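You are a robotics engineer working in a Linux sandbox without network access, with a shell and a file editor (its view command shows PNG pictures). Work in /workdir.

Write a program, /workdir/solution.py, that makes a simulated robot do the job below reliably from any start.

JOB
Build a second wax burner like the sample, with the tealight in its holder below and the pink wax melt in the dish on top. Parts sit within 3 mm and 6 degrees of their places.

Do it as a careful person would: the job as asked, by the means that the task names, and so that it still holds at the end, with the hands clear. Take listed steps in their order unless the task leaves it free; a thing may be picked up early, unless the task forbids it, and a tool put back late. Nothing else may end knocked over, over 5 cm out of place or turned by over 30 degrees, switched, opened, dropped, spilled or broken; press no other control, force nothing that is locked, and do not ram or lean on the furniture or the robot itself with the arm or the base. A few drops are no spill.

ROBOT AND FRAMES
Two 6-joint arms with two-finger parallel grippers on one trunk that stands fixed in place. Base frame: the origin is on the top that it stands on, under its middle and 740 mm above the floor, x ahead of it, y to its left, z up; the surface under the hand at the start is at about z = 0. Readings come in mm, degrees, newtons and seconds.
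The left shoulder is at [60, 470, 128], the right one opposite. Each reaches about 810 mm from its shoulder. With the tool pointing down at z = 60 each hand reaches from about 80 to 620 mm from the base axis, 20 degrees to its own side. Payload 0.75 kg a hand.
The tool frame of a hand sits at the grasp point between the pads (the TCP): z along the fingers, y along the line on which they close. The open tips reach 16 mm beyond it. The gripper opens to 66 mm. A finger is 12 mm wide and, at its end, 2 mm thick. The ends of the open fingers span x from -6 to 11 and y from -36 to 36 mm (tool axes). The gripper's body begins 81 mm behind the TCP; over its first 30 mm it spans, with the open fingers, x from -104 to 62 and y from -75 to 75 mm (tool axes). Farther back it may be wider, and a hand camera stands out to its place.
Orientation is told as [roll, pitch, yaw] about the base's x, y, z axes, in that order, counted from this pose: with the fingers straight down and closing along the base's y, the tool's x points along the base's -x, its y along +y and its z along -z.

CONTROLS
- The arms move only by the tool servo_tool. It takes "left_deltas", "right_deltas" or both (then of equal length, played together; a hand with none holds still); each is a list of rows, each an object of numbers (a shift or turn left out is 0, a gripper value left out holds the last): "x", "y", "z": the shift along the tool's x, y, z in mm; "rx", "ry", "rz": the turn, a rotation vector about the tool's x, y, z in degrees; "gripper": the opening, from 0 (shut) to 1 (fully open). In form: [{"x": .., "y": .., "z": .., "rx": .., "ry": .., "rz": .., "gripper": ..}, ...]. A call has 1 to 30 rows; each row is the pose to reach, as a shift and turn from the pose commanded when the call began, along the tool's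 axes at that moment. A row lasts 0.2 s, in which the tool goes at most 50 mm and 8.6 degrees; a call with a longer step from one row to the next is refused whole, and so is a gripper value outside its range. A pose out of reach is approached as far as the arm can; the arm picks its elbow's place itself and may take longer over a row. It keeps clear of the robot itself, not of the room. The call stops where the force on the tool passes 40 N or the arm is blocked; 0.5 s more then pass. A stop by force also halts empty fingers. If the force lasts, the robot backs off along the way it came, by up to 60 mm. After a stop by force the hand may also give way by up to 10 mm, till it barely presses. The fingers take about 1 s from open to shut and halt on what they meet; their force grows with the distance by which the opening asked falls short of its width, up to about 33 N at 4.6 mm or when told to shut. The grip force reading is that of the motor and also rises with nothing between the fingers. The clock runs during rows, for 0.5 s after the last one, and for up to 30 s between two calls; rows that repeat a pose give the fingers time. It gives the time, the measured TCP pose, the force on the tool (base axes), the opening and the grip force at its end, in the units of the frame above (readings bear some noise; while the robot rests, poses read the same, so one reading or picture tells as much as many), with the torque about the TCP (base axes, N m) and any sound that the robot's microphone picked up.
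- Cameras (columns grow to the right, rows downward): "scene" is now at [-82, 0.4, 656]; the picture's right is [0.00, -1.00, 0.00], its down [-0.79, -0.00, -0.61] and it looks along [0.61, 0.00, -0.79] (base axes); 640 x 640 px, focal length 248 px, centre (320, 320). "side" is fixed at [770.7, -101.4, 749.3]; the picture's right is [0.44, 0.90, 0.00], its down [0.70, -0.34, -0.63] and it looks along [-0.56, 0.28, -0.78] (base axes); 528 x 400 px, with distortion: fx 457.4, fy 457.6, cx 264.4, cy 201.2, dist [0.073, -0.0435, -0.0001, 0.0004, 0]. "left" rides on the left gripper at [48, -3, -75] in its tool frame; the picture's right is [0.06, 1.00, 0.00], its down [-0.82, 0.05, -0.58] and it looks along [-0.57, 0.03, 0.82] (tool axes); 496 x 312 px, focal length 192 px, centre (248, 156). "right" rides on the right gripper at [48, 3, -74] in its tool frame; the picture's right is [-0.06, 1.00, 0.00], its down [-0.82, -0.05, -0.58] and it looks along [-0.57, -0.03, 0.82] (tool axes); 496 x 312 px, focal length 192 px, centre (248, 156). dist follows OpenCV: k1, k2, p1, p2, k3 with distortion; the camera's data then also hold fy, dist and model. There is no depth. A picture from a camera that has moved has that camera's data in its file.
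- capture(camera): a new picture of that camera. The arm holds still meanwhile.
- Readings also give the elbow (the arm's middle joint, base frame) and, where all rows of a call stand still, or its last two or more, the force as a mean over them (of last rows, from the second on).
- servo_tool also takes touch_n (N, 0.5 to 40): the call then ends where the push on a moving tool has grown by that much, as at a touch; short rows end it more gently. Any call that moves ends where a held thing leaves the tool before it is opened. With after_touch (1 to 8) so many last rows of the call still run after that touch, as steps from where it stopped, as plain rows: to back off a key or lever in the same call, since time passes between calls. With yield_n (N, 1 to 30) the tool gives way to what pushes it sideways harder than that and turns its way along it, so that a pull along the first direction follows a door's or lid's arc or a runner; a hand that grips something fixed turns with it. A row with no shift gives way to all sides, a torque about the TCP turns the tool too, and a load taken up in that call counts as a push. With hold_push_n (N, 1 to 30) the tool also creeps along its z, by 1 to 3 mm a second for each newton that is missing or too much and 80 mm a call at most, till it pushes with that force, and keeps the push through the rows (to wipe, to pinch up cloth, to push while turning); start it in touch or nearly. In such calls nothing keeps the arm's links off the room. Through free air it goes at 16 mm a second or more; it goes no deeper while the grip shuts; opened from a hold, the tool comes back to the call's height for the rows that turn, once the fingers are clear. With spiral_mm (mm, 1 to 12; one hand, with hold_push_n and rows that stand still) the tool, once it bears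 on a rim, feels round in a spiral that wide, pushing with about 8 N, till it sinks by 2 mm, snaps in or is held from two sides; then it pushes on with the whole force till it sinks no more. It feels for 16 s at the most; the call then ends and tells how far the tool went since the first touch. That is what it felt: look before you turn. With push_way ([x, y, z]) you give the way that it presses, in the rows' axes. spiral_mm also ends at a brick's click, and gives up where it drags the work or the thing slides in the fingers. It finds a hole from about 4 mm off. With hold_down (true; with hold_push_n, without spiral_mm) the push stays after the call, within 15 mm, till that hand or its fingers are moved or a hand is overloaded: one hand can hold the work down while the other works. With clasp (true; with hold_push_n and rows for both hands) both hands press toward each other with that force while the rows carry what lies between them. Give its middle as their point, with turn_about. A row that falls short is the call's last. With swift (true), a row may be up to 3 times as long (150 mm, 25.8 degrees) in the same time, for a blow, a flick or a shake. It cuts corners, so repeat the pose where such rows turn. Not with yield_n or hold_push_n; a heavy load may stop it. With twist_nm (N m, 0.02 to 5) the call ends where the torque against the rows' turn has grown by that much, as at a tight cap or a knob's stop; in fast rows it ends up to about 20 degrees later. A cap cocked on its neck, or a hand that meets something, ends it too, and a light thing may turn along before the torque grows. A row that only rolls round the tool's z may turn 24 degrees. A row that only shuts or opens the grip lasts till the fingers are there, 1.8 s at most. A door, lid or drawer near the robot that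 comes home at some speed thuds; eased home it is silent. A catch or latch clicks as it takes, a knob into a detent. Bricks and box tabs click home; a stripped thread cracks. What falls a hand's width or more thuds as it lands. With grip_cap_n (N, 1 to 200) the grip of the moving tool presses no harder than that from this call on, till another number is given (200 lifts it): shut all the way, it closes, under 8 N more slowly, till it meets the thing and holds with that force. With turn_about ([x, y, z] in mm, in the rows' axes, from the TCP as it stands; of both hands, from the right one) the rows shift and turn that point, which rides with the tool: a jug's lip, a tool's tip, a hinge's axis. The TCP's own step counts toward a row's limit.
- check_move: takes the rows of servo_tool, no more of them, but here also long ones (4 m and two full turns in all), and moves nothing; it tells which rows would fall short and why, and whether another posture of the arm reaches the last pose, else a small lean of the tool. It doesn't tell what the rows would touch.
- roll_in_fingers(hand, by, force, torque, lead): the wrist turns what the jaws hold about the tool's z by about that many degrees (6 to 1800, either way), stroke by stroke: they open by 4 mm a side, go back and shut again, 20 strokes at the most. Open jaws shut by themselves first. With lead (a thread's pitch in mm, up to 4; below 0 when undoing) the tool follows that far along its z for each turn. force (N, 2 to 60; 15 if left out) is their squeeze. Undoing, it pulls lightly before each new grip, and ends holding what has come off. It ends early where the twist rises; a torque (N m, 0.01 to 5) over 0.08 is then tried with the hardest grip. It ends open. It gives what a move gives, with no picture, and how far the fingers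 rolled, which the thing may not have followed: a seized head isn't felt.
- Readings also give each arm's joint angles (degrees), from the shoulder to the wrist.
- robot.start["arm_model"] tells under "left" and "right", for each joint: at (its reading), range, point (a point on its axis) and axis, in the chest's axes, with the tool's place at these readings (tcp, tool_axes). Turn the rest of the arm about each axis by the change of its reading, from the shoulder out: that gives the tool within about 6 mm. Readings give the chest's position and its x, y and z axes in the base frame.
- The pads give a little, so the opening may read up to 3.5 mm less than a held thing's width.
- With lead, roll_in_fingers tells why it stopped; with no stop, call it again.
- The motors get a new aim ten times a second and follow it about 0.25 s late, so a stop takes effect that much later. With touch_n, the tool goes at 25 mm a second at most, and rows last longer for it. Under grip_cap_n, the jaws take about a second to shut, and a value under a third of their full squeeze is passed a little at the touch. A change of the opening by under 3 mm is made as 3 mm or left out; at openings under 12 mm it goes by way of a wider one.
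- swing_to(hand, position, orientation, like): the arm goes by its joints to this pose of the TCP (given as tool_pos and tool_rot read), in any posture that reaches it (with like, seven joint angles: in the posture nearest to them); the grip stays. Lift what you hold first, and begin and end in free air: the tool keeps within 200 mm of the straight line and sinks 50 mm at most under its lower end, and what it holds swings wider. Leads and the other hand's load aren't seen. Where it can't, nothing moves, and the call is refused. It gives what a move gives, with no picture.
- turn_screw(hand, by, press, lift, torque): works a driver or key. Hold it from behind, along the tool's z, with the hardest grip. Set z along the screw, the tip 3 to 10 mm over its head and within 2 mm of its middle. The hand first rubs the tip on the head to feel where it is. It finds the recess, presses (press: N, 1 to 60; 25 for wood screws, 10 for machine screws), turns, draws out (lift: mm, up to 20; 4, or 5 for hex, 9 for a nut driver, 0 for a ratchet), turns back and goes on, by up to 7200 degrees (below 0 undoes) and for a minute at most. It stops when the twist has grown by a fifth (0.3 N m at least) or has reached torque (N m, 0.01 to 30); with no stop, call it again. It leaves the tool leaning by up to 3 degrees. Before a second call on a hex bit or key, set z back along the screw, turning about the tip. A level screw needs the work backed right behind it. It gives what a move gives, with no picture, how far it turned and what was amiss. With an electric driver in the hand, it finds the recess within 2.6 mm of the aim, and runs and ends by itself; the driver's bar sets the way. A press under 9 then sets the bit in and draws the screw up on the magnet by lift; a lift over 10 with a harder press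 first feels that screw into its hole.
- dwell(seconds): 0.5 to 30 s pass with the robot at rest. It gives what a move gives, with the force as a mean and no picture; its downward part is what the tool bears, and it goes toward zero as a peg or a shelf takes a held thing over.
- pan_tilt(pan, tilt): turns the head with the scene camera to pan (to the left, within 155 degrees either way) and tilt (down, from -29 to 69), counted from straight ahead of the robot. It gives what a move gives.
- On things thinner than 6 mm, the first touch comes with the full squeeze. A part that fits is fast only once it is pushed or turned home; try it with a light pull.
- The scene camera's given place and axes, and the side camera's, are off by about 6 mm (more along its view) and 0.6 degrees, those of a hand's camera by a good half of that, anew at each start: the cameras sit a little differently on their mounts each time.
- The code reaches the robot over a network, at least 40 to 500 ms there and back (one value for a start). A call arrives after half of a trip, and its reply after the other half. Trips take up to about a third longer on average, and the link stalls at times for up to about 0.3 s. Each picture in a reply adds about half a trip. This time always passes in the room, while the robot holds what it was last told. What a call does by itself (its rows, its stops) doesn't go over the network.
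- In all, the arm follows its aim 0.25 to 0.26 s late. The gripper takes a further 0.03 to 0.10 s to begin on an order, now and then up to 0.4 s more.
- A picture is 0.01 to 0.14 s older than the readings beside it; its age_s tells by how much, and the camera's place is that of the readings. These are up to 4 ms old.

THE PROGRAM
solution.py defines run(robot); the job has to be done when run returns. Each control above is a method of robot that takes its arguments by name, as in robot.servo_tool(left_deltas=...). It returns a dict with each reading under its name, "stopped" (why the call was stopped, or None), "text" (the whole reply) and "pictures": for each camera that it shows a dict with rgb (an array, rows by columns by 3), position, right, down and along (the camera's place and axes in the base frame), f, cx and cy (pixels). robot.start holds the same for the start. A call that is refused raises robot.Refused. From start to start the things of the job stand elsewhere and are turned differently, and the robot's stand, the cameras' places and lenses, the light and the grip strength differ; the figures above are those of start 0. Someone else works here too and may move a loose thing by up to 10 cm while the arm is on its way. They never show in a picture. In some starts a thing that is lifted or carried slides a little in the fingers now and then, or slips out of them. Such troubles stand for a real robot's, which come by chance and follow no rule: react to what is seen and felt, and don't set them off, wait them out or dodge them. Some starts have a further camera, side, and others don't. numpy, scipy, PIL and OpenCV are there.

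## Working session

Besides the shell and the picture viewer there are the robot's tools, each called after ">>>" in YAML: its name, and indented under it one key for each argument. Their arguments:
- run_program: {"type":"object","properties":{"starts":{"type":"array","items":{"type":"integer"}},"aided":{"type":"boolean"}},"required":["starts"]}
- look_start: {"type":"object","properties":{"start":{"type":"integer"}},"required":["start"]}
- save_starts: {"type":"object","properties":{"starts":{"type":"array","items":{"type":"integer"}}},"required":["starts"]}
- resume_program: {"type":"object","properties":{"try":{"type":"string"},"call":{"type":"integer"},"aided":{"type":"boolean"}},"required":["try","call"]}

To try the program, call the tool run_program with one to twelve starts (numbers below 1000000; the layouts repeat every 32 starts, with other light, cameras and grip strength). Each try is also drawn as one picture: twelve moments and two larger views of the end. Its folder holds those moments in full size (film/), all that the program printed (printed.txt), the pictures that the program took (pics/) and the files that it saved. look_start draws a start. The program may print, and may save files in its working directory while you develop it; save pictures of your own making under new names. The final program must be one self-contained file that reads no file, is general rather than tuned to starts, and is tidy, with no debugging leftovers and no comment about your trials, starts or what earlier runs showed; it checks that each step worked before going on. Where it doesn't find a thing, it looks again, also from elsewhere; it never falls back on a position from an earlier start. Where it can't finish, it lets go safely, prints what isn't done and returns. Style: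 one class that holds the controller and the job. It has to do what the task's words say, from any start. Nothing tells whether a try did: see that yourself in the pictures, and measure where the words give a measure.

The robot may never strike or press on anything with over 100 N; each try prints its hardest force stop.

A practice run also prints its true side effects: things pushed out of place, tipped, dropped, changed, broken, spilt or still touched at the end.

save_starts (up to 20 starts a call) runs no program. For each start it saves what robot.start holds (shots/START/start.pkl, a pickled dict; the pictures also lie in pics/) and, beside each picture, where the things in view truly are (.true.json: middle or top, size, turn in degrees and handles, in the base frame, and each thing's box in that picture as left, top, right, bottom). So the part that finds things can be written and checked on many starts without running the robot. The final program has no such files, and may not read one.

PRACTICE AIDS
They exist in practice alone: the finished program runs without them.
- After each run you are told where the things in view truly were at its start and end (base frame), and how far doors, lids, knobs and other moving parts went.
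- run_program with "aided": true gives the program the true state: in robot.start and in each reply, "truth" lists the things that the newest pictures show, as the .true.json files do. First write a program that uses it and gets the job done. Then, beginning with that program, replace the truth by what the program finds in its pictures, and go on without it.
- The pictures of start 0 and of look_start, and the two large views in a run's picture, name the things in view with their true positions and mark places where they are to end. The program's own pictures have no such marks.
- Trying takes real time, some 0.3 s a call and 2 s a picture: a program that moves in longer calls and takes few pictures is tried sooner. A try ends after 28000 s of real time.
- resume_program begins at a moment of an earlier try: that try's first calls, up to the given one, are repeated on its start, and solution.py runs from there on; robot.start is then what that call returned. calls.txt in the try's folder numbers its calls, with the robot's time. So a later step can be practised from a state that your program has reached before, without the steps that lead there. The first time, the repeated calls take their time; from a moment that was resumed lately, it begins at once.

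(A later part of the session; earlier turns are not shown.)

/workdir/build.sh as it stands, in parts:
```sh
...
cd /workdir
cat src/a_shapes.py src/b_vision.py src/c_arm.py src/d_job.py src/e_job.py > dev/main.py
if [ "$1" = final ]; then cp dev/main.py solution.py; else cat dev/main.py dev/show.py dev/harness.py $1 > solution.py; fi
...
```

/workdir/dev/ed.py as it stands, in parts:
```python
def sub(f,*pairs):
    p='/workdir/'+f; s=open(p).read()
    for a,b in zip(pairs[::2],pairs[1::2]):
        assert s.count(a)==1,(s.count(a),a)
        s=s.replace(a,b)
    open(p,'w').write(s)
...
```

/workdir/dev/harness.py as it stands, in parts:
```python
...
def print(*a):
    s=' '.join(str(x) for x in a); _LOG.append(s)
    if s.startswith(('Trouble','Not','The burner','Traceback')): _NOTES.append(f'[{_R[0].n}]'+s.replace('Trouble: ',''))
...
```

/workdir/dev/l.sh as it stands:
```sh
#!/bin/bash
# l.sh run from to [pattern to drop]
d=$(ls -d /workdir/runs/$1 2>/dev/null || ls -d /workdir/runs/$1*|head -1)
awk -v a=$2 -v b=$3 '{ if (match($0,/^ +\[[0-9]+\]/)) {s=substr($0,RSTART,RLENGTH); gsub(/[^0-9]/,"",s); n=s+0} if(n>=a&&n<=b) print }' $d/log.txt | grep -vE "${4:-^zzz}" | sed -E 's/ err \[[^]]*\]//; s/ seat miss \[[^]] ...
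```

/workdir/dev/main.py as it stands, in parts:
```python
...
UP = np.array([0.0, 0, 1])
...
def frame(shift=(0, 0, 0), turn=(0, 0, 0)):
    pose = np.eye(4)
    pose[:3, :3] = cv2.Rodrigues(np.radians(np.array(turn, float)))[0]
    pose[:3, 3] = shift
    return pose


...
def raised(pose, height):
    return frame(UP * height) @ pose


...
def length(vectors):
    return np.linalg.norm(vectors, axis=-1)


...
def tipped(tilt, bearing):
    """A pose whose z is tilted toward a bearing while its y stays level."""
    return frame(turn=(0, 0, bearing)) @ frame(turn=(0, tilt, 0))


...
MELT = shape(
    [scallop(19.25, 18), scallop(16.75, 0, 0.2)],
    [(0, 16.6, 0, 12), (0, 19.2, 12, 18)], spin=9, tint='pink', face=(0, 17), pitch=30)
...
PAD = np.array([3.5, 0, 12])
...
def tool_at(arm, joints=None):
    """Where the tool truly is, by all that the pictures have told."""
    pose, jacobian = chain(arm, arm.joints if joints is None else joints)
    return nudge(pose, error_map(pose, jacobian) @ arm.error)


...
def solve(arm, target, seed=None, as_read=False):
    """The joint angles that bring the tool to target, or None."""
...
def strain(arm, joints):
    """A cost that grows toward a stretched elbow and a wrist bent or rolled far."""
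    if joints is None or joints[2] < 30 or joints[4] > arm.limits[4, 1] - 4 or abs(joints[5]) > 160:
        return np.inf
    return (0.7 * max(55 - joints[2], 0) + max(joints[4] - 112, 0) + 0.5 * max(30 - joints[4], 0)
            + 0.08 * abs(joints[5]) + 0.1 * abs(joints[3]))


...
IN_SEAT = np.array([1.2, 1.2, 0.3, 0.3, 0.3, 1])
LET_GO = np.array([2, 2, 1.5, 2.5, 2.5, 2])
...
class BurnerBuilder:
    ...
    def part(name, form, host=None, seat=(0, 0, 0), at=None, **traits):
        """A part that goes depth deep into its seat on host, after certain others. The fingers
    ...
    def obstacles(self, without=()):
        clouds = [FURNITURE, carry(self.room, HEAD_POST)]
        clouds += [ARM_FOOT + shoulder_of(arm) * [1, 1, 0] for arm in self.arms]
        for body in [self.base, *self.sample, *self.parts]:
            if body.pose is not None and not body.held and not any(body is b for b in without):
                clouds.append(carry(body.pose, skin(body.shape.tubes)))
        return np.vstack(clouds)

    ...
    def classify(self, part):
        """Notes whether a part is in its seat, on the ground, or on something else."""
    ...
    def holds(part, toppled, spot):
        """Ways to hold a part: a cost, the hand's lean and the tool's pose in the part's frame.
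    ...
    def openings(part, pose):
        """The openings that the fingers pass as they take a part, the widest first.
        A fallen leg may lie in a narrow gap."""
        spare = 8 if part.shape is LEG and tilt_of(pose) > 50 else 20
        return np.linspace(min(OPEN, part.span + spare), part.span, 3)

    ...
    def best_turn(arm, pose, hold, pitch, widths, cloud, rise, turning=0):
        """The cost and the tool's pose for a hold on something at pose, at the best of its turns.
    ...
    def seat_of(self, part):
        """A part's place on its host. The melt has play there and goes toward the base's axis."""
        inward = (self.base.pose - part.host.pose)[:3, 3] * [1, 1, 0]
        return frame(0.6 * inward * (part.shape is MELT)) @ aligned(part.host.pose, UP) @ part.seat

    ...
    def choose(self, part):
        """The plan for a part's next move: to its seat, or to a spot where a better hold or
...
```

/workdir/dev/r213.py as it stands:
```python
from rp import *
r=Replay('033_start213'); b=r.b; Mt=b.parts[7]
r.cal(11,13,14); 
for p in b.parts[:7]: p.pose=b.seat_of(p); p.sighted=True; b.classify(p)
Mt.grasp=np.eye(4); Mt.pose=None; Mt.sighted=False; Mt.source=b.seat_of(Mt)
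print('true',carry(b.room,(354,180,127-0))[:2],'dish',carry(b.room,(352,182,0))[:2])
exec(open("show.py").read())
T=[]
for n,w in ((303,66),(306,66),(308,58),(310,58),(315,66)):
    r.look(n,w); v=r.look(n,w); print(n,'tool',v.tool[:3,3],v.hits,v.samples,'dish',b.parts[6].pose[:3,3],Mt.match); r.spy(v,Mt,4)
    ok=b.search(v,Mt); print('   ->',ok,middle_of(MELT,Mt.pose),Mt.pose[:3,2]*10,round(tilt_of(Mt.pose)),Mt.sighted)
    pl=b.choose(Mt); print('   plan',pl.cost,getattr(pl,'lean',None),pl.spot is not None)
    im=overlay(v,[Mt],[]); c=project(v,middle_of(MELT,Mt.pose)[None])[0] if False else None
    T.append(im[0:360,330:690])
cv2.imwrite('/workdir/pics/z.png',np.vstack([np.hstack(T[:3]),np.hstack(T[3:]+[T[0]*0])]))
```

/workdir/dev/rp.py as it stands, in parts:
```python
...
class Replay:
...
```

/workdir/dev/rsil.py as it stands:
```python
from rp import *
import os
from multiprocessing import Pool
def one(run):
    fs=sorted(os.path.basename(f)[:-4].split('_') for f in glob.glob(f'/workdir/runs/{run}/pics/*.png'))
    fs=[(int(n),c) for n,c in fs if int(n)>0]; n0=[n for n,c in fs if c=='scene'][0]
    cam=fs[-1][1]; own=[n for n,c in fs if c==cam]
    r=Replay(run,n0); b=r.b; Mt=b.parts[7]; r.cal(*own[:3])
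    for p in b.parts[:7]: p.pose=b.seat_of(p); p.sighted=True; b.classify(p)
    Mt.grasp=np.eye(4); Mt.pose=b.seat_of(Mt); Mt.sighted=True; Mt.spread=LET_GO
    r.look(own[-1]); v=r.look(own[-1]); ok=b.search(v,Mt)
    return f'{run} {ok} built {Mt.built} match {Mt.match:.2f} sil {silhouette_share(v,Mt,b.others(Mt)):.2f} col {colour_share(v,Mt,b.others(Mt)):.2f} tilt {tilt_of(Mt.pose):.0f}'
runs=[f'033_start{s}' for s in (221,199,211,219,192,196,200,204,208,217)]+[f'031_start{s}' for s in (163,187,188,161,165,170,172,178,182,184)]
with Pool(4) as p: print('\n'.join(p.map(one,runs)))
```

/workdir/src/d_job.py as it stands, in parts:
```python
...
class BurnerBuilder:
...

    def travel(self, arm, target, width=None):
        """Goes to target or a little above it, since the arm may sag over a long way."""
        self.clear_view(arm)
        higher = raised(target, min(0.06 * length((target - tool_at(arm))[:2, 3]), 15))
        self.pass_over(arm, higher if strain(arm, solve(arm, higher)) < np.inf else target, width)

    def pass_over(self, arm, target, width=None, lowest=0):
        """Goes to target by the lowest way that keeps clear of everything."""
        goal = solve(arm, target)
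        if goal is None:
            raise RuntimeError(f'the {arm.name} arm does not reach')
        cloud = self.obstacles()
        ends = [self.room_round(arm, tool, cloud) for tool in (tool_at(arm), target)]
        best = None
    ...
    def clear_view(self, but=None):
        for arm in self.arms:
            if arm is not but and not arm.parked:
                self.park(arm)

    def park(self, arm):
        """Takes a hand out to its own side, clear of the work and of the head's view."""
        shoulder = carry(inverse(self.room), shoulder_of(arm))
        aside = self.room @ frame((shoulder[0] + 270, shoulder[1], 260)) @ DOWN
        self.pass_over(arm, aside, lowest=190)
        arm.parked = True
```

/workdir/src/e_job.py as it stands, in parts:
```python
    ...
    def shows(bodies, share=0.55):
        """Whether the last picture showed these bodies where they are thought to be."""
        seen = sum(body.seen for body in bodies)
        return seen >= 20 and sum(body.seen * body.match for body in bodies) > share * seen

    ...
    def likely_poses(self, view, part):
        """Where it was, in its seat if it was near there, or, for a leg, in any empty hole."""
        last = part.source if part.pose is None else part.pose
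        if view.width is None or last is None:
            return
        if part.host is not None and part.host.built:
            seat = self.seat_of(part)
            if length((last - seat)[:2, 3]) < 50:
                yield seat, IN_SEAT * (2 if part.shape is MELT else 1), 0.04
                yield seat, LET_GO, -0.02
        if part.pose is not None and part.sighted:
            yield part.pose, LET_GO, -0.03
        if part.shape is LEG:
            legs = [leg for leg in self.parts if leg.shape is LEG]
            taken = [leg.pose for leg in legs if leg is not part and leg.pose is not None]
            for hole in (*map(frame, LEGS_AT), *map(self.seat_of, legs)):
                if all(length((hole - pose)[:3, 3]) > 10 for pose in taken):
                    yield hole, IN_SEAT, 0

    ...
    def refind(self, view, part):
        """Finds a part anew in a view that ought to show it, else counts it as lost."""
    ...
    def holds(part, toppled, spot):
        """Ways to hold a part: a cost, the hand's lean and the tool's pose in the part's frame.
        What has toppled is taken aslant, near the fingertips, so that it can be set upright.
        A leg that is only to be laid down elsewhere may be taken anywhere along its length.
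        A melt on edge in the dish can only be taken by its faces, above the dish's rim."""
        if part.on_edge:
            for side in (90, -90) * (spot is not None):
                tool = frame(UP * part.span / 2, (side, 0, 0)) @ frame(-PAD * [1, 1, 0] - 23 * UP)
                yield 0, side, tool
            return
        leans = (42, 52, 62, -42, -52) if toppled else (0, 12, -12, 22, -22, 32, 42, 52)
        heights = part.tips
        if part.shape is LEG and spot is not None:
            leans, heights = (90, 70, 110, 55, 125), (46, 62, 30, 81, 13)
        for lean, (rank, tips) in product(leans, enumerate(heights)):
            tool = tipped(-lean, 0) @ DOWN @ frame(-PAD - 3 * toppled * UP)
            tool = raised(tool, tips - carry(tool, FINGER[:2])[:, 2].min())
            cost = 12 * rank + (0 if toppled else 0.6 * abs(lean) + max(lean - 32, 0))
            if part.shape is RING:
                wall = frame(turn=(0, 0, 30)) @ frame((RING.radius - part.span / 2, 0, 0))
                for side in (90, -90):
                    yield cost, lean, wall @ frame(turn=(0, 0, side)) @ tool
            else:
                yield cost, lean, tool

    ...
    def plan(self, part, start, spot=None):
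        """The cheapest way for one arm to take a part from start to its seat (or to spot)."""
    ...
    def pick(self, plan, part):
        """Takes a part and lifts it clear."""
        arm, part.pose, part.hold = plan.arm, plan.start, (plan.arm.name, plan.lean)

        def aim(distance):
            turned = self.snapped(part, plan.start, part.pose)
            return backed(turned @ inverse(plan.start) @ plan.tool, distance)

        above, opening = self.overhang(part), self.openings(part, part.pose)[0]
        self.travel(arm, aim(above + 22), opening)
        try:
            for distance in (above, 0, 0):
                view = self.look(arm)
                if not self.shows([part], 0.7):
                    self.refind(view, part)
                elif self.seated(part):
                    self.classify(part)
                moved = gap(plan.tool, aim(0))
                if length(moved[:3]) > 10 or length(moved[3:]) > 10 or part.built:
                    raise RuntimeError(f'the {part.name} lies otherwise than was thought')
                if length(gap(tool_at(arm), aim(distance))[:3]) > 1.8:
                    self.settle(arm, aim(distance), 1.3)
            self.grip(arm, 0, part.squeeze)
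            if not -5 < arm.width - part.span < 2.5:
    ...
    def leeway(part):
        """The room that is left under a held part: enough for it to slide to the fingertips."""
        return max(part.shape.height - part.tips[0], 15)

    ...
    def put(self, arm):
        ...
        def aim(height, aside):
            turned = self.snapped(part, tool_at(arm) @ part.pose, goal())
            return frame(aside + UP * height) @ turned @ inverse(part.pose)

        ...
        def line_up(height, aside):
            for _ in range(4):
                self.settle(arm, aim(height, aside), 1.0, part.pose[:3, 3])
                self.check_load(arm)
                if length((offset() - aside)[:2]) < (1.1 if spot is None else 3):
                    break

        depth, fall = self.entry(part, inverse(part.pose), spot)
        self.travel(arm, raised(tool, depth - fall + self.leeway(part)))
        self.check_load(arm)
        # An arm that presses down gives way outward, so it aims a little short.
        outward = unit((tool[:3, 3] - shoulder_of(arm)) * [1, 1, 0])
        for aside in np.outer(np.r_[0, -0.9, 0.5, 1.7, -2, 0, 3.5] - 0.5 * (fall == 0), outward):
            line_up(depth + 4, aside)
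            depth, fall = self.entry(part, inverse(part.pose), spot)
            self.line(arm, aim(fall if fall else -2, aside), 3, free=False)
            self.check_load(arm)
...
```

>>> resume_program:
  try: "036_start213"
  call: 316
  aided: true

```text
start 213: the program ran to its end; ended at 816 s after 31 calls; force stops 0; side effects: none; picture: runs/037_start213/film.png
truly, at the start (base frame, mm): burner base middle [352.0, 182.0, 18.0], turned 89.0 degrees; brass leg middle [426.0, 293.0, 65.0], turned 89.0 degrees; brass leg middle [376.0, 293.0, 65.0], turned 89.0 degrees; brass leg middle [326.0, 294.0, 65.0], turned 89.0 degrees; tealight holder middle [505.0, 14.0, 15.0], turned 71.0 degrees; white tealight middle [513.0, 305.0, 16.0], turned 43.0 degrees; burner ring middle [353.0, 40.0, 23.0], turned 89.0 degrees; melt dish middle [366.0, -129.0, 20.0], turned -2.0 degrees; pink wax melt middle [457.0, -148.0, 9.0], turned -148.0 degrees; sample burner middle [352.0, 410.0, 70.0], turned 89.0 degrees; teal kit board middle [390.0, 181.0, 15.0], turned 89.0 degrees
truly, at the end (base frame, mm): burner base middle [352.0, 181.0, 18.0], turned 89.0 degrees; brass leg middle [374.0, 217.0, 67.0], turned 53.0 degrees; brass leg middle [373.0, 145.0, 67.0], turned 68.0 degrees; brass leg middle [310.0, 182.0, 67.0], turned 74.0 degrees; tealight holder middle [352.0, 181.0, 31.0], turned 74.0 degrees; white tealight middle [352.0, 180.0, 38.0], turned -4.0 degrees; burner ring middle [352.0, 181.0, 112.0], turned 89.0 degrees; melt dish middle [352.0, 182.0, 118.0], turned 73.0 degrees; pink wax melt middle [351.0, 181.0, 118.0], turned 149.0 degrees; sample burner middle [352.0, 410.0, 70.0], turned 89.0 degrees; purple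 t-shirt middle [334.0, -502.0, 33.0], its own corners (two of the hem, then the upper outer ends) [[361.0, -458.0, 35.0], [370.0, -481.0, 1.0], [328.0, -542.0, 1.0], [310.0, -385.0, 11.0]], the middle of its top edge [272.0, -495.0, 2.0], 18% lying open; teal kit board middle [390.0, 181.0, 15.0], turned 89.0 degrees; red tape gun middle [196.0, 729.0, 29.0], turned 100.0 degrees
[24]INJECT r=7 at [ -1.  31. 152.] | [28]the melt slipped out of the fingers | 0/0@118 | [31]The burner is built. calls 31 time 815.8 cpu 6
```

>>> resume_program:
  try: "036_start213"
  call: 316
  aided: true

```text
start 213: the program ran to its end; ended at 914 s after 71 calls; force stops 0; side effects: none; picture: runs/038_start213/film.png
truly, at the start (base frame, mm): burner base middle [352.0, 182.0, 18.0], turned 89.0 degrees; brass leg middle [426.0, 293.0, 65.0], turned 89.0 degrees; brass leg middle [376.0, 293.0, 65.0], turned 89.0 degrees; brass leg middle [326.0, 294.0, 65.0], turned 89.0 degrees; tealight holder middle [505.0, 14.0, 15.0], turned 71.0 degrees; white tealight middle [513.0, 305.0, 16.0], turned 43.0 degrees; burner ring middle [353.0, 40.0, 23.0], turned 89.0 degrees; melt dish middle [366.0, -129.0, 20.0], turned -2.0 degrees; pink wax melt middle [457.0, -148.0, 9.0], turned -148.0 degrees; sample burner middle [352.0, 410.0, 70.0], turned 89.0 degrees; teal kit board middle [390.0, 181.0, 15.0], turned 89.0 degrees
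truly, at the end (base frame, mm): burner base middle [352.0, 181.0, 18.0], turned 89.0 degrees; brass leg middle [374.0, 217.0, 67.0], turned 53.0 degrees; brass leg middle [373.0, 145.0, 67.0], turned 68.0 degrees; brass leg middle [310.0, 182.0, 67.0], turned 74.0 degrees; tealight holder middle [352.0, 181.0, 31.0], turned 74.0 degrees; white tealight middle [352.0, 180.0, 38.0], turned -4.0 degrees; burner ring middle [352.0, 181.0, 112.0], turned 89.0 degrees; melt dish middle [352.0, 182.0, 118.0], turned 73.0 degrees; pink wax melt middle [352.0, 182.0, 118.0], turned 149.0 degrees; sample burner middle [352.0, 410.0, 70.0], turned 89.0 degrees; purple t-shirt middle [334.0, -502.0, 33.0], its own corners (two of the hem, then the upper outer ends) [[361.0, -458.0, 35.0], [370.0, -481.0, 1.0], [328.0, -542.0, 1.0], [310.0, -385.0, 11.0]], the middle of its top edge [272.0, -495.0, 2.0], 18% lying open; teal kit board middle [390.0, 181.0, 15.0], turned 89.0 degrees; red tape gun middle [196.0, 729.0, 29.0], turned 100.0 degrees
[26]INJECT r=15 at [ -4.  52. 153.] | [30]the melt slipped out of the fingers | 74/82@127 | [46]the melt slipped out of the fingers | 0/0@9 | 0/0@118 | [71]The burner is built. calls 71 time 913.4 cpu 24
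```

>>> resume_program:
  try: "036_start213"
  call: 316
  aided: true

```text
start 213: the program ran to its end; ended at 929 s after 79 calls; force stops 0; side effects: none; picture: runs/039_start213/film.png
truly, at the start (base frame, mm): burner base middle [352.0, 182.0, 18.0], turned 89.0 degrees; brass leg middle [426.0, 293.0, 65.0], turned 89.0 degrees; brass leg middle [376.0, 293.0, 65.0], turned 89.0 degrees; brass leg middle [326.0, 294.0, 65.0], turned 89.0 degrees; tealight holder middle [505.0, 14.0, 15.0], turned 71.0 degrees; white tealight middle [513.0, 305.0, 16.0], turned 43.0 degrees; burner ring middle [353.0, 40.0, 23.0], turned 89.0 degrees; melt dish middle [366.0, -129.0, 20.0], turned -2.0 degrees; pink wax melt middle [457.0, -148.0, 9.0], turned -148.0 degrees; sample burner middle [352.0, 410.0, 70.0], turned 89.0 degrees; teal kit board middle [390.0, 181.0, 15.0], turned 89.0 degrees
truly, at the end (base frame, mm): burner base middle [352.0, 181.0, 18.0], turned 89.0 degrees; brass leg middle [374.0, 217.0, 67.0], turned 53.0 degrees; brass leg middle [373.0, 145.0, 67.0], turned 68.0 degrees; brass leg middle [310.0, 182.0, 67.0], turned 74.0 degrees; tealight holder middle [352.0, 181.0, 31.0], turned 74.0 degrees; white tealight middle [352.0, 180.0, 38.0], turned -4.0 degrees; burner ring middle [352.0, 181.0, 112.0], turned 89.0 degrees; melt dish middle [352.0, 182.0, 118.0], turned 73.0 degrees; pink wax melt middle [352.0, 182.0, 118.0], turned -30.0 degrees; sample burner middle [352.0, 410.0, 70.0], turned 89.0 degrees; purple t-shirt middle [334.0, -502.0, 33.0], its own corners (two of the hem, then the upper outer ends) [[361.0, -458.0, 35.0], [370.0, -481.0, 1.0], [328.0, -542.0, 1.0], [310.0, -385.0,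 11.0]], the middle of its top edge [272.0, -495.0, 2.0], 18% lying open; teal kit board middle [390.0, 181.0, 15.0], turned 89.0 degrees; red tape gun middle [196.0, 729.0, 29.0], turned 100.0 degrees
[24]INJECT r=12 at [-10.  31. 153.] | [28]the melt slipped out of the fingers | 84/82@127 | 0/0@9 | 0/0@118 | [79]The burner is built. calls 79 time 928.9 cpu 22
```

>>> resume_program:
  try: "036_start213"
  call: 316
  aided: true

```text
start 213: the program ran to its end; ended at 1069 s after 126 calls; force stops 0; side effects: none; picture: runs/040_start213/film.png
truly, at the start (base frame, mm): burner base middle [352.0, 182.0, 18.0], turned 89.0 degrees; brass leg middle [426.0, 293.0, 65.0], turned 89.0 degrees; brass leg middle [376.0, 293.0, 65.0], turned 89.0 degrees; brass leg middle [326.0, 294.0, 65.0], turned 89.0 degrees; tealight holder middle [505.0, 14.0, 15.0], turned 71.0 degrees; white tealight middle [513.0, 305.0, 16.0], turned 43.0 degrees; burner ring middle [353.0, 40.0, 23.0], turned 89.0 degrees; melt dish middle [366.0, -129.0, 20.0], turned -2.0 degrees; pink wax melt middle [457.0, -148.0, 9.0], turned -148.0 degrees; sample burner middle [352.0, 410.0, 70.0], turned 89.0 degrees; teal kit board middle [390.0, 181.0, 15.0], turned 89.0 degrees
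truly, at the end (base frame, mm): burner base middle [352.0, 181.0, 18.0], turned 89.0 degrees; brass leg middle [374.0, 217.0, 67.0], turned 53.0 degrees; brass leg middle [373.0, 145.0, 67.0], turned 68.0 degrees; brass leg middle [310.0, 182.0, 67.0], turned 74.0 degrees; tealight holder middle [352.0, 181.0, 31.0], turned 74.0 degrees; white tealight middle [352.0, 180.0, 38.0], turned -4.0 degrees; burner ring middle [352.0, 181.0, 112.0], turned 89.0 degrees; melt dish middle [352.0, 182.0, 118.0], turned 73.0 degrees; pink wax melt middle [352.0, 183.0, 126.0], turned 166.0 degrees; sample burner middle [352.0, 410.0, 70.0], turned 89.0 degrees; purple t-shirt middle [334.0, -502.0, 33.0], its own corners (two of the hem, then the upper outer ends) [[361.0, -458.0, 35.0], [370.0, -481.0, 1.0], [328.0, -542.0, 1.0], [310.0, -385.0, 11.0]], the middle of its top edge [272.0, -495.0, 2.0], 18% lying open; teal kit board middle [390.0, 181.0, 15.0], turned 89.0 degrees; red tape gun middle [196.0, 729.0, 29.0], turned 100.0 degrees
[24]INJECT r=9 at [ -8.  42. 154.] | [28]the melt slipped out of the fingers | -/82 | -/82 | -/82 | 36/82@126 | [52]the melt lies otherwise than was thought | [59]the melt lies otherwise than was thought | [62]the melt lies otherwise than was thought | [70]the melt lies otherwise than was thought | [75]the melt lies otherwise than was thought | [82]the melt lies otherwise than was thought | [89]the melt lies otherwise than was thought | [95]the melt lies otherwise than was thought | [102]the melt lies otherwise than was thought | [112]the fingers missed the melt | [126]Not done: melt calls 126 time 1068.9 cpu 95
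```

```bash
cd /workdir && W=120 dev/l.sh 040_start213 28 126 'n=|look|held|grip| melt at' | sed -E 's/TRUE.*//' | head -36 | tr '\n' ';'; n=$(ls runs/040_start213/pics/*.png | head -1 | xargs basename | cut -c1-3); echo; echo $n; cd runs/040_start213; ls L*.jpg | tr '\n' ' ' | cut -c60-260; python - <<'E'
import cv2,glob,numpy as np
fs=[f for f in sorted(glob.glob('L*.jpg')) if int(f[1:4])>28][:10]
T=[cv2.resize(cv2.imread(f)[0:400,280:720],(264,240)) for f in fs]
for t,f in zip(T,fs): cv2.putText(t,f[:4],(4,16),0,.6,(0,255,255),1)
cv2.imwrite('/workdir/pics/z.png',np.vstack([np.hstack(T[:5]),np.hstack(T[5:])]))
E
```

```text
Trouble: the melt slipped out of the fingers;== melt find 28 808.3; search melt False 1.00/66 ; search melt False 1.00/66 ; search melt False 1.00/66 ; search melt False 1.00/66 ; search melt False 1.00/66 ; search melt False 1.00/66 ; search melt True [7. 48.4 128.2] ax(12.3,-33.4) 0.86/78 ; plan melt left cost 22 q [30.9 25.5 76.8 24.6 101.7 34.4] lean 0 spot None 0.0s;== melt pick 43 868.5; melt at [6. 45. 129.8] ax(15.3,-32.8) ; melt at [5.9 44.1 133.2] ax(9.0,-35.7) ; melt at [7.2 44.5 135.2] ax(6.8,-37.5) ;Trouble: the melt lies otherwise than was thought; plan melt left cost 49 q [33.7 23. 76. 18.1 99. 27.7] lean 12 spot None 0.1s;== melt pick 52 896.5; melt at [8.7 44.3 134.7] ax(3.6,-37.5) ; melt at [8.5 45. 134.2] ax(4.5,-36.5) ; melt at [10. 44.8 131.8] ax(-2.0,-31.3) ;Trouble: the melt lies otherwise than was thought; plan melt left cost 48 q [38.8 22.7 74.6 8. 99.3 32.3] lean 12 spot None 0.1s;== melt pick 59 908.5; melt at [7.7 44.6 135.6] ax(-10.0,-29.2) ;Trouble: the melt lies otherwise than was thought; plan melt left cost 49 q [39.5 24.4 71.5 8.7 102.2 -5.2] lean 12 spot None 0.2s;== melt pick 62 913.9; melt at [8.5 44.5 134.9]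 ax(-6.8,-29.2) ; melt at [9.1 44.9 132.8] ax(-3.0,-27.5) ; melt at [7.4 46.7 136.1] ax(5.0,-28.3) ;Trouble: the melt lies otherwise than was thought; plan melt left cost 8 q [35.1 25.2 72.6 17. 103.6 3.5] lean 0 spot None 0.0s;== melt pick 70 929.0; melt at [11.2 44.1 138.7] ax(-4.1,-27.0) ; melt at [11.5 43.4 139.2] ax(-8.8,-27.5) ;Trouble: the melt lies otherwise than was thought;
371
jpg L039.jpg L041.jpg L043.jpg L045.jpg L048.jpg L051.jpg L054.jpg L056.jpg L058.jpg L061.jpg L064.jpg L067.jpg L069.jpg L072.jpg L074.jpg L077.jpg L079.jpg L081.jpg L084.jpg L086.jpg L088.jpg L091.jpg
```

View /workdir/pics/z.png

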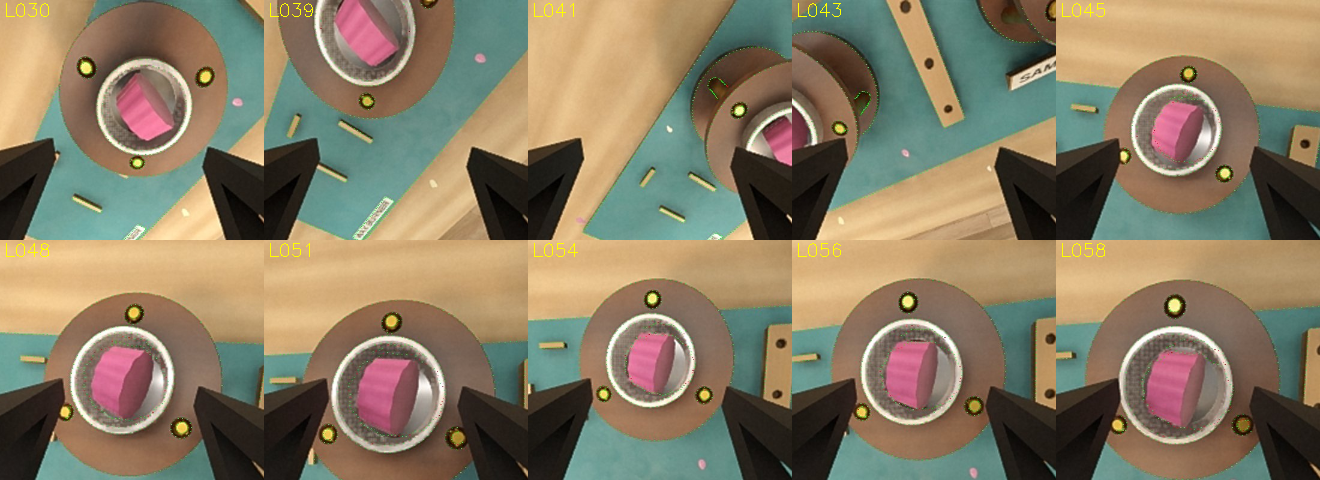

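```bash
cd /workdir && python - <<'E'
import sys; sys.path.insert(0,'dev')
from ed import sub
sub('src/e_job.py',
'''        """Where it was, in its seat if it was near there, or, for a leg, in any empty hole."""
''','''        """Where it was, in its seat if it was near there, or, for a leg, in any empty hole.
        A melt that meets the dish's rim as it falls tumbles onto its edge."""
''',
'''                yield seat, LET_GO, -0.02
''','''                yield seat, LET_GO, -0.02
                if part.shape is MELT:
                    for bearing, spin in product(range(0, 360, 20), (0, 15)):
                        turn = tipped(82, bearing) @ frame(-UP * MELT.height / 2, UP * spin)
                        yield frame(seat[:3, 3] + UP * (MELT.radius - 1)) @ turn, 2.5 * IN_SEAT, 0
''',
'''                if not self.shows([part], 0.7):
                    self.refind(view, part)
''','''                if not self.shows([part], 0.7) or part.shape is MELT and part.spread is LET_GO:
                    self.refind(view, part)
''')
E
./build.sh dev/x5.py; cd dev; python r213.py | grep -E "^[0-9]|->|plan"; OMP_NUM_THREADS=1 python rsil.py | grep -c "True built True"
```

```text
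1950 solution.py
303 tool [ -0.6  39.2 201. ] 549 551 dish [  0.7  38.5 105. ] 1.0
   -> True [ -0.9  36.7 127.2] [ 9.9 -0.4  1.3] 82 True
   plan 88.70378780223017 90 True
306 tool [ -6.8  35.6 242.8] 690 692 dish [  0.6  38.7 105. ] 0.9801980198019802
   -> True [ -0.9  36.8 127.2] [ 9.9 -0.5  1.3] 82 True
   plan 88.49617129195465 90 True
308 tool [ 13.6  35.9 195.2] 576 579 dish [  0.6  37.8 105. ] 1.0
   -> True [ -1.4  35.9 127.2] [ 9.9 -0.4  1.3] 83 True
   plan inf None False
310 tool [ 14.8  34.9 168.1] 514 514 dish [  1.2  37.6 105. ] 1.0
   -> True [ -0.8  35.7 127.2] [ 9.9 -0.3  1.2] 83 True
   plan inf None False
315 tool [ 35.2  39.4 187.1] 686 704 dish [  0.5  37.7 105. ] 0.98
   -> True [ -1.   36.3 127.2] [ 9.9 -0.5  1.3] 82 True
   plan 72.35531990079889 90 True
20
```

```bash
cd /workdir && sed -n '/^def hand_clearance/,/^def [a-z_]*(/p' src/c_arm.py | head -24; cd dev; cat > r213c.py <<'E'
from rp import *
r=Replay('033_start213'); b=r.b; Mt=b.parts[7]
for p in b.parts[:7]: p.pose=b.seat_of(p); p.sighted=True; b.classify(p)
rng=np.random.default_rng(0); out=[]
for k in range(24):
    off=rng.uniform(-4,4,2); Mt.pose=frame((off[0],38+off[1],127.2))@tipped(82,rng.uniform(0,360))@frame(-UP*9,UP*rng.uniform(0,30)); b.classify(Mt)
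    cloud=b.obstacles([Mt]); best=min(b.best_turn(a,Mt.pose,h,30,b.openings(Mt,Mt.pose),cloud,42)[0]+c for a in b.arms for c,_,h in b.holds(Mt,True,1))
    out.append(f'{best:.0f}/{b.choose(Mt).cost:.0f}')
print(' '.join(out))
E
python r213c.py
```

```text
def hand_clearance(tool, width, cloud):
    """Least distance from the hand to a cloud of points."""
    x, y, z = carry(inverse(tool), cloud[length(cloud - carry(tool, (0, 0, -90))) < 190]).T
    y, up = np.abs(y), 16 - z
    out = y - width / 2
    solids = [(-up, -out, 0.89 * (out - 2.5 - 0.5 * up), x - 10 - 0.2 * up,
               0.93 * (-4 - 0.38 * up - x), out - 42),
              (45 - up, -out, out - 42, x - 22, -30 - x),
              (97 - up, up - 140, np.abs(x) - 33, y - 76),
              (97 - up, up - 165, x, -105 - x, y - 26),
              (79 - up, up - 135, 30 - x, x - 64, y - 17),
              (97 - up, np.hypot(x, y) - 52)]
    return min(np.max(sides, 0).min(initial=99) for sides in solids)


def hand_corners(tool, width):
38/76 inf/inf 37/83 31/74 42/78 32/72 33/76 45/81 35/71 36/83 39/75 36/72 38/84 37/74 31/68 42/80 36/72 36/72 37/73 34/80 inf/inf 38/81 37/84 38/82
```

```bash
cd /workdir && python - <<'E'
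import sys; sys.path.insert(0,'dev')
from ed import sub
sub('src/e_job.py',
'''            for side in (90, -90) * (spot is not None):
                tool = frame(UP * part.span / 2, (side, 0, 0)) @ frame(-PAD * [1, 1, 0] - 23 * UP)
                yield 0, side, tool
''','''            for side, back in product((90, -90), (23, 26) * (spot is not None)):
                across = frame(UP * part.span / 2, (side, 0, 0))
                yield 5 * (back - 23), side, across @ frame((-PAD[0], 0, -back))
''')
E
./build.sh dev/x5.py; cd dev; python r213c.py
```

```text
1950 solution.py
20/52 22/58 17/49 20/51 42/78 24/60 19/51 45/81 25/57 36/79 24/55 36/72 18/50 29/60 20/56 42/80 20/56 22/58 37/73 34/78 20/56 25/61 18/49 19/50
```

>>> resume_program:
  try: "036_start213"
  call: 316
  aided: true

```text
start 213: the program ran to its end; ended at 887 s after 53 calls; force stops 0; side effects: none; picture: runs/041_start213/film.png
truly, at the start (base frame, mm): burner base middle [352.0, 182.0, 18.0], turned 89.0 degrees; brass leg middle [426.0, 293.0, 65.0], turned 89.0 degrees; brass leg middle [376.0, 293.0, 65.0], turned 89.0 degrees; brass leg middle [326.0, 294.0, 65.0], turned 89.0 degrees; tealight holder middle [505.0, 14.0, 15.0], turned 71.0 degrees; white tealight middle [513.0, 305.0, 16.0], turned 43.0 degrees; burner ring middle [353.0, 40.0, 23.0], turned 89.0 degrees; melt dish middle [366.0, -129.0, 20.0], turned -2.0 degrees; pink wax melt middle [457.0, -148.0, 9.0], turned -148.0 degrees; sample burner middle [352.0, 410.0, 70.0], turned 89.0 degrees; teal kit board middle [390.0, 181.0, 15.0], turned 89.0 degrees
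truly, at the end (base frame, mm): burner base middle [352.0, 181.0, 18.0], turned 89.0 degrees; brass leg middle [374.0, 217.0, 67.0], turned 53.0 degrees; brass leg middle [373.0, 145.0, 67.0], turned 68.0 degrees; brass leg middle [310.0, 182.0, 67.0], turned 75.0 degrees; tealight holder middle [352.0, 181.0, 31.0], turned 74.0 degrees; white tealight middle [352.0, 180.0, 38.0], turned -4.0 degrees; burner ring middle [352.0, 181.0, 112.0], turned 89.0 degrees; melt dish middle [352.0, 182.0, 118.0], turned 73.0 degrees; pink wax melt middle [353.0, 181.0, 127.0], turned -170.0 degrees; sample burner middle [352.0, 410.0, 70.0], turned 89.0 degrees; purple t-shirt middle [334.0, -502.0, 33.0], its own corners (two of the hem, then the upper outer ends) [[361.0, -458.0, 35.0], [370.0, -481.0, 1.0], [328.0, -542.0, 1.0], [310.0, -385.0, 11.0]], the middle of its top edge [272.0, -495.0, 2.0], 18% lying open; teal kit board middle [390.0, 181.0, 15.0], turned 89.0 degrees; red tape gun middle [196.0, 729.0, 29.0], turned 100.0 degrees
[24]INJECT r=10 at [  9.  40. 151.] | [28]the melt slipped out of the fingers | 82/82@126 | [40]the left arm does not reach | [40]the left arm does not reach | [40]the left arm does not reach | [40]the left arm does not reach | [40]the left arm does not reach | [40]the left arm does not reach | [40]the left arm does not reach | [40]the left arm does not reach | [40]the left arm does not reach | [40]the left arm does not reach | [53]Not done: melt calls 53 time 886.6 cpu 39
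```

>>> resume_program:
  try: "036_start213"
  call: 316
  aided: true

```text
start 213: the program ran to its end; ended at 918 s after 77 calls; force stops 0; side effects: none; picture: runs/042_start213/film.png
truly, at the start (base frame, mm): burner base middle [352.0, 182.0, 18.0], turned 89.0 degrees; brass leg middle [426.0, 293.0, 65.0], turned 89.0 degrees; brass leg middle [376.0, 293.0, 65.0], turned 89.0 degrees; brass leg middle [326.0, 294.0, 65.0], turned 89.0 degrees; tealight holder middle [505.0, 14.0, 15.0], turned 71.0 degrees; white tealight middle [513.0, 305.0, 16.0], turned 43.0 degrees; burner ring middle [353.0, 40.0, 23.0], turned 89.0 degrees; melt dish middle [366.0, -129.0, 20.0], turned -2.0 degrees; pink wax melt middle [457.0, -148.0, 9.0], turned -148.0 degrees; sample burner middle [352.0, 410.0, 70.0], turned 89.0 degrees; teal kit board middle [390.0, 181.0, 15.0], turned 89.0 degrees
truly, at the end (base frame, mm): burner base middle [352.0, 181.0, 18.0], turned 89.0 degrees; brass leg middle [374.0, 217.0, 67.0], turned 53.0 degrees; brass leg middle [373.0, 145.0, 67.0], turned 68.0 degrees; brass leg middle [310.0, 182.0, 67.0], turned 74.0 degrees; tealight holder middle [352.0, 181.0, 31.0], turned 74.0 degrees; white tealight middle [352.0, 180.0, 38.0], turned -4.0 degrees; burner ring middle [352.0, 181.0, 112.0], turned 89.0 degrees; melt dish middle [352.0, 182.0, 118.0], turned 73.0 degrees; pink wax melt middle [352.0, 181.0, 118.0], turned 119.0 degrees; sample burner middle [352.0, 410.0, 70.0], turned 89.0 degrees; purple t-shirt middle [334.0, -502.0, 33.0], its own corners (two of the hem, then the upper outer ends) [[361.0, -458.0, 35.0], [370.0, -481.0, 1.0], [328.0, -542.0, 1.0], [310.0, -385.0,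 11.0]], the middle of its top edge [272.0, -495.0, 2.0], 18% lying open; teal kit board middle [390.0, 181.0, 15.0], turned 89.0 degrees; red tape gun middle [196.0, 729.0, 29.0], turned 100.0 degrees
[24]INJECT r=18 at [ 11.  52. 151.] | [28]the melt slipped out of the fingers | 82/82@127 | 0/0@9 | 0/0@118 | [77]The burner is built. calls 77 time 918.1 cpu 21
```

>>> resume_program:
  try: "036_start213"
  call: 316
  aided: true

```text
start 213: the program ran to its end; ended at 869 s after 51 calls; force stops 0; side effects: none; picture: runs/043_start213/film.png
truly, at the start (base frame, mm): burner base middle [352.0, 182.0, 18.0], turned 89.0 degrees; brass leg middle [426.0, 293.0, 65.0], turned 89.0 degrees; brass leg middle [376.0, 293.0, 65.0], turned 89.0 degrees; brass leg middle [326.0, 294.0, 65.0], turned 89.0 degrees; tealight holder middle [505.0, 14.0, 15.0], turned 71.0 degrees; white tealight middle [513.0, 305.0, 16.0], turned 43.0 degrees; burner ring middle [353.0, 40.0, 23.0], turned 89.0 degrees; melt dish middle [366.0, -129.0, 20.0], turned -2.0 degrees; pink wax melt middle [457.0, -148.0, 9.0], turned -148.0 degrees; sample burner middle [352.0, 410.0, 70.0], turned 89.0 degrees; teal kit board middle [390.0, 181.0, 15.0], turned 89.0 degrees
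truly, at the end (base frame, mm): burner base middle [352.0, 181.0, 18.0], turned 89.0 degrees; brass leg middle [374.0, 217.0, 67.0], turned 53.0 degrees; brass leg middle [373.0, 145.0, 67.0], turned 68.0 degrees; brass leg middle [310.0, 182.0, 67.0], turned 74.0 degrees; tealight holder middle [352.0, 181.0, 31.0], turned 74.0 degrees; white tealight middle [352.0, 180.0, 38.0], turned -4.0 degrees; burner ring middle [352.0, 181.0, 112.0], turned 89.0 degrees; melt dish middle [352.0, 182.0, 118.0], turned 73.0 degrees; pink wax melt middle [352.0, 183.0, 118.0], turned 148.0 degrees; sample burner middle [352.0, 410.0, 70.0], turned 89.0 degrees; purple t-shirt middle [334.0, -502.0, 33.0], its own corners (two of the hem, then the upper outer ends) [[361.0, -458.0, 35.0], [370.0, -481.0, 1.0], [328.0, -542.0, 1.0], [310.0, -385.0, 11.0]], the middle of its top edge [272.0, -495.0, 2.0], 18% lying open; teal kit board middle [390.0, 181.0, 15.0], turned 89.0 degrees; red tape gun middle [196.0, 729.0, 29.0], turned 100.0 degrees
[24]INJECT r=22 at [-13.  21. 154.] | [28]the melt slipped out of the fingers | 0/0@140 | 0/0@118 | [51]The burner is built. calls 51 time 868.9 cpu 28
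```

>>> resume_program:
  try: "036_start213"
  call: 316
  aided: true

```text
start 213: the program ran to its end; ended at 873 s after 52 calls; force stops 0; side effects: none; picture: runs/044_start213/film.png
truly, at the start (base frame, mm): burner base middle [352.0, 182.0, 18.0], turned 89.0 degrees; brass leg middle [426.0, 293.0, 65.0], turned 89.0 degrees; brass leg middle [376.0, 293.0, 65.0], turned 89.0 degrees; brass leg middle [326.0, 294.0, 65.0], turned 89.0 degrees; tealight holder middle [505.0, 14.0, 15.0], turned 71.0 degrees; white tealight middle [513.0, 305.0, 16.0], turned 43.0 degrees; burner ring middle [353.0, 40.0, 23.0], turned 89.0 degrees; melt dish middle [366.0, -129.0, 20.0], turned -2.0 degrees; pink wax melt middle [457.0, -148.0, 9.0], turned -148.0 degrees; sample burner middle [352.0, 410.0, 70.0], turned 89.0 degrees; teal kit board middle [390.0, 181.0, 15.0], turned 89.0 degrees
truly, at the end (base frame, mm): burner base middle [352.0, 181.0, 18.0], turned 89.0 degrees; brass leg middle [374.0, 217.0, 67.0], turned 53.0 degrees; brass leg middle [373.0, 145.0, 67.0], turned 68.0 degrees; brass leg middle [310.0, 182.0, 67.0], turned 74.0 degrees; tealight holder middle [352.0, 181.0, 31.0], turned 74.0 degrees; white tealight middle [352.0, 180.0, 38.0], turned -4.0 degrees; burner ring middle [352.0, 181.0, 112.0], turned 89.0 degrees; melt dish middle [352.0, 182.0, 118.0], turned 73.0 degrees; pink wax melt middle [353.0, 183.0, 118.0], turned 118.0 degrees; sample burner middle [352.0, 410.0, 70.0], turned 89.0 degrees; purple t-shirt middle [334.0, -502.0, 33.0], its own corners (two of the hem, then the upper outer ends) [[361.0, -458.0, 35.0], [370.0, -481.0, 1.0], [328.0, -542.0, 1.0], [310.0, -385.0,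 11.0]], the middle of its top edge [272.0, -495.0, 2.0], 18% lying open; teal kit board middle [390.0, 181.0, 15.0], turned 89.0 degrees; red tape gun middle [196.0, 729.0, 29.0], turned 100.0 degrees
[24]INJECT r=22 at [ 17.  49. 150.] | [28]the melt slipped out of the fingers | 0/0@140 | 0/0@118 | [52]The burner is built. calls 52 time 872.9 cpu 27
```

```bash
cd /workdir && W=190 dev/l.sh 041_start213 29 42 'zzz' | awk '!s[$0]++' | tail -16; sed -n '/^def solve/,/^def [a-z_]*(/p;/^def strain/,/^def [a-z_]*(/p' src/c_arm.py | grep -v '^$' | head -60
```

```text
 [33] settle n=3 miss [0.1 0.2 -1. 0.5 -0.4 0.5] F [1.1 0.6 -1.6] w 37.8
 [34] look left pick tool [3.6 46.6 165.1] w 37.8 corr [0. 0 0.1 0.1 0 -0.1] hits 565/580 leg 1:1.00/16 leg 2:0.94/16 ring:1.00/99 dish:0.99/94 melt:0.98/62
 melt at [8.5 40.2 126.] ax(-70.1,-18.3) TRUE-est [-1.7 0.6 -1.2] tilt 82 base [-1.3 0.5 -0.]
 [35] settle n=3 miss [0.9 0.8 0.9 0.1 0.4 0.2] F [-0.8 0.5 -0.3] w 37.8
 [36] settle n=2 miss [0.2 -0.6 0.9 0.1 0.1 0.2] F [0.2 0.5 -0.2] w 37.8
 [37] look left pick tool [2.2 39.8 150.8] w 37.8 corr [-0.2 -0.1 -0.1 0 0 0.] hits 502/510 leg 1:1.00/16 leg 2:1.00/16 ring:1.00/90 dish:0.95/83 melt:1.00/60
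 melt at [8.4 40.3 126.] ax(-70.3,-18.1) TRUE-est [-1.6 0.5 -1.2] tilt 82 base [-1.3 0.4 -0.]
 [38] grip 0 -> 17.6 force 5.5
 [39] pick n=9 miss [0. 0.5 -0.3 0 -0.2 -0.3] F [0.2 -0.7 -2.5] w 17.6
 [40] look left check_load tool [2.3 40.3 193.] w 17.6 corr [0.1 0.1 0.3 -0.1 0 0.1] hits 615/631 leg 1:0.94/16 leg 2:0.81/16 leg 3:1.00/16 ring:0.99/93 dish:1.00/95 melt:1.00/58
 melt held [-3.9 8.9 -23.5] ax(0.0,-89.8) at [8.4 40.4 168.3] ax(-70.2,-18.1) TRUE-est [-1.6 0.4 -0.5] tilt 83 base [-1.1 0.2 -0.]
== melt put 40 848.3
Trouble: the left arm does not reach
 [41] travel n=3 miss [0.1 -1.5 1.1 -0.2 0 -0.1] F [1.6 -2.2 0.1] w 17.6
 [42] look left check_load tool [2.4 38.8 169.6] w 17.6 corr [0 0.1 -0.1 0 0 -0.1] hits 516/535 leg 1:0.94/16 leg 2:1.00/16 ring:0.99/80 dish:0.96/80 melt:0.98/58
 melt held [-4.3 8.9 -23.3] ax(0.2,-89.6) at [8.3 39.1 145.] ax(-70.3,-17.9) TRUE-est [-1.5 -0.4 -1.2] tilt 83 base [-1.2 0.3 -0.]
def solve(arm, target, seed=None, as_read=False):
    """The joint angles that bring the tool to target, or None."""
    if not within_reach(arm, target):
        return None
    if seed is None:
        out = shoulder_to_wrist(arm, target) @ arm.root[:3, :3]
        seed = np.r_[np.degrees(np.arctan2(out[1], out[0])) * arm.axes[0, 2], EASY_POSTURE]
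        pose = chain(arm, seed)[0]
        roll = gap(pose, aligned(target, pose[:3, 2]))[3:] @ pose[:3, 2]
        seed[5] = roll * np.sign(arm.axes[5] @ arm.home[:3, 2])
    joints = np.array(seed)
    for _ in range(16):
        pose, jacobian = chain(arm, joints)
        miss = gap(pose if as_read else nudge(pose, error_map(pose, jacobian) @ arm.error), target)
        if np.abs(miss).max() < 0.01:
            return joints
        step = np.linalg.lstsq(jacobian, miss, rcond=1e-4)[0]
        joints = joints + step * min(1, 25 / np.abs(step).max())
        if not as_read:
            joints = np.clip(joints, *arm.limits.T)
    return None
def strain(arm, joints):
def strain(arm, joints):
    """A cost that grows toward a stretched elbow and a wrist bent or rolled far."""
    if joints is None or joints[2] < 30 or joints[4] > arm.limits[4, 1] - 4 or abs(joints[5]) > 160:
        return np.inf
    return (0.7 * max(55 - joints[2], 0) + max(joints[4] - 112, 0) + 0.5 * max(30 - joints[4], 0)
            + 0.08 * abs(joints[5]) + 0.1 * abs(joints[3]))
def backed(tool, distance):
```

```bash
cd /workdir && python - <<'E'
import sys; sys.path.insert(0,'dev')
from ed import sub
sub('src/d_job.py',
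'''    def travel(self, arm, target, width=None):
        """Goes to target or a little above it, since the arm may sag over a long way."""
        self.clear_view(arm)
        higher = raised(target, min(0.06 * length((target - tool_at(arm))[:2, 3]), 15))
        self.pass_over(arm, higher if strain(arm, solve(arm, higher)) < np.inf else target, width)

    def pass_over(self, arm, target, width=None, lowest=0):
        """Goes to target by the lowest way that keeps clear of everything."""
        goal = solve(arm, target)
        if goal is None:
            raise RuntimeError(f'the {arm.name} arm does not reach')
        cloud = self.obstacles()
''','''    def travel(self, arm, target, width=None, onward=None):
        """Goes to target or a little above it, since the arm may sag over a long way.
        It arrives in the posture that leads on to the pose onward."""
        self.clear_view(arm)
        seed = solve(arm, target if onward is None else onward)
        sag = min(0.06 * length((target - tool_at(arm))[:2, 3]), 15)
        higher, goal = (solve(arm, raised(target, rise), seed) for rise in (sag, 0))
        self.pass_over(arm, higher if strain(arm, higher) < np.inf else goal, width)

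    def pass_over(self, arm, goal, width=None, lowest=0):
        """Goes to the posture goal by the lowest way that keeps clear of everything."""
        if goal is None:
            raise RuntimeError(f'the {arm.name} arm does not reach')
        cloud, target = self.obstacles(), tool_at(arm, goal)
''',
'''        self.pass_over(arm, aside, lowest=190)
''','''        self.pass_over(arm, solve(arm, aside), lowest=190)
''')
sub('src/e_job.py',
'self.travel(arm, aim(above + 22), opening)','self.travel(arm, aim(above + 22), opening, plan.tool)',
'self.travel(arm, raised(tool, depth - fall + self.leeway(part)))','self.travel(arm, raised(tool, depth - fall + self.leeway(part)), onward=tool)')
E
sed -i 's/def travel(s,arm,target,\*a):/def travel(s,arm,target,*a,**k):/; s/super().travel(arm,target,\*a)/super().travel(arm,target,*a,**k)/' dev/x5.py; grep -n "pass_over\|\.travel(" src/*.py; ./build.sh dev/x4.py; awk '$1>=344 && $1<=348' runs/041_start213/calls.txt; grep -n "== melt" runs/041_start213/log.txt | head -4
```

```text
src/d_job.py:192:        self.pass_over(arm, higher if strain(arm, higher) < np.inf else goal, width)
src/d_job.py:194:    def pass_over(self, arm, goal, width=None, lowest=0):
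src/d_job.py:225:        self.pass_over(arm, solve(arm, aside), lowest=190)
src/e_job.py:55:        self.travel(arm, frame(spot, (0, 0, yaw)) @ DOWN, OPEN)
src/e_job.py:313:        self.travel(arm, tool, OPEN)
src/e_job.py:526:        self.travel(arm, aim(above + 22), opening, plan.tool)
src/e_job.py:627:        self.travel(arm, raised(tool, depth - fall + self.leeway(part)), onward=tool)
1935 solution.py
344 808.7 s servo_tool
345 810.6 s servo_tool
346 811.1 s capture
347 831.9 s servo_tool
348 832.3 s capture
3:== melt find 4 758.8
5:== melt sight 6 762.4
18:== melt pick 14 778.5
32:== melt put 23 796.2
```

>>> resume_program:
  try: "041_start213"
  call: 346
  aided: true

```text
start 213: the program ran to its end; ended at 956 s after 60 calls; force stops 0; side effects: none; picture: runs/045_start213/film.png
truly, at the start (base frame, mm): burner base middle [352.0, 182.0, 18.0], turned 89.0 degrees; brass leg middle [426.0, 293.0, 65.0], turned 89.0 degrees; brass leg middle [376.0, 293.0, 65.0], turned 89.0 degrees; brass leg middle [326.0, 294.0, 65.0], turned 89.0 degrees; tealight holder middle [505.0, 14.0, 15.0], turned 71.0 degrees; white tealight middle [513.0, 305.0, 16.0], turned 43.0 degrees; burner ring middle [353.0, 40.0, 23.0], turned 89.0 degrees; melt dish middle [366.0, -129.0, 20.0], turned -2.0 degrees; pink wax melt middle [457.0, -148.0, 9.0], turned -148.0 degrees; sample burner middle [352.0, 410.0, 70.0], turned 89.0 degrees; teal kit board middle [390.0, 181.0, 15.0], turned 89.0 degrees
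truly, at the end (base frame, mm): burner base middle [352.0, 181.0, 18.0], turned 89.0 degrees; brass leg middle [374.0, 217.0, 67.0], turned 53.0 degrees; brass leg middle [373.0, 145.0, 67.0], turned 68.0 degrees; brass leg middle [310.0, 182.0, 67.0], turned 74.0 degrees; tealight holder middle [352.0, 181.0, 31.0], turned 74.0 degrees; white tealight middle [352.0, 180.0, 38.0], turned -4.0 degrees; burner ring middle [352.0, 181.0, 112.0], turned 89.0 degrees; melt dish middle [352.0, 182.0, 118.0], turned 73.0 degrees; pink wax melt middle [353.0, 182.0, 118.0], turned -121.0 degrees; sample burner middle [352.0, 410.0, 70.0], turned 89.0 degrees; purple t-shirt middle [334.0, -502.0, 33.0], its own corners (two of the hem, then the upper outer ends) [[361.0, -458.0, 35.0], [370.0, -481.0, 1.0], [328.0, -542.0, 1.0], [310.0, -385.0, 11.0]], the middle of its top edge [272.0, -495.0, 2.0], 18% lying open; teal kit board middle [390.0, 181.0, 15.0], turned 89.0 degrees; red tape gun middle [196.0, 729.0, 29.0], turned 100.0 degrees
[60]The burner is built. calls 60 time 956.0 cpu 28
```

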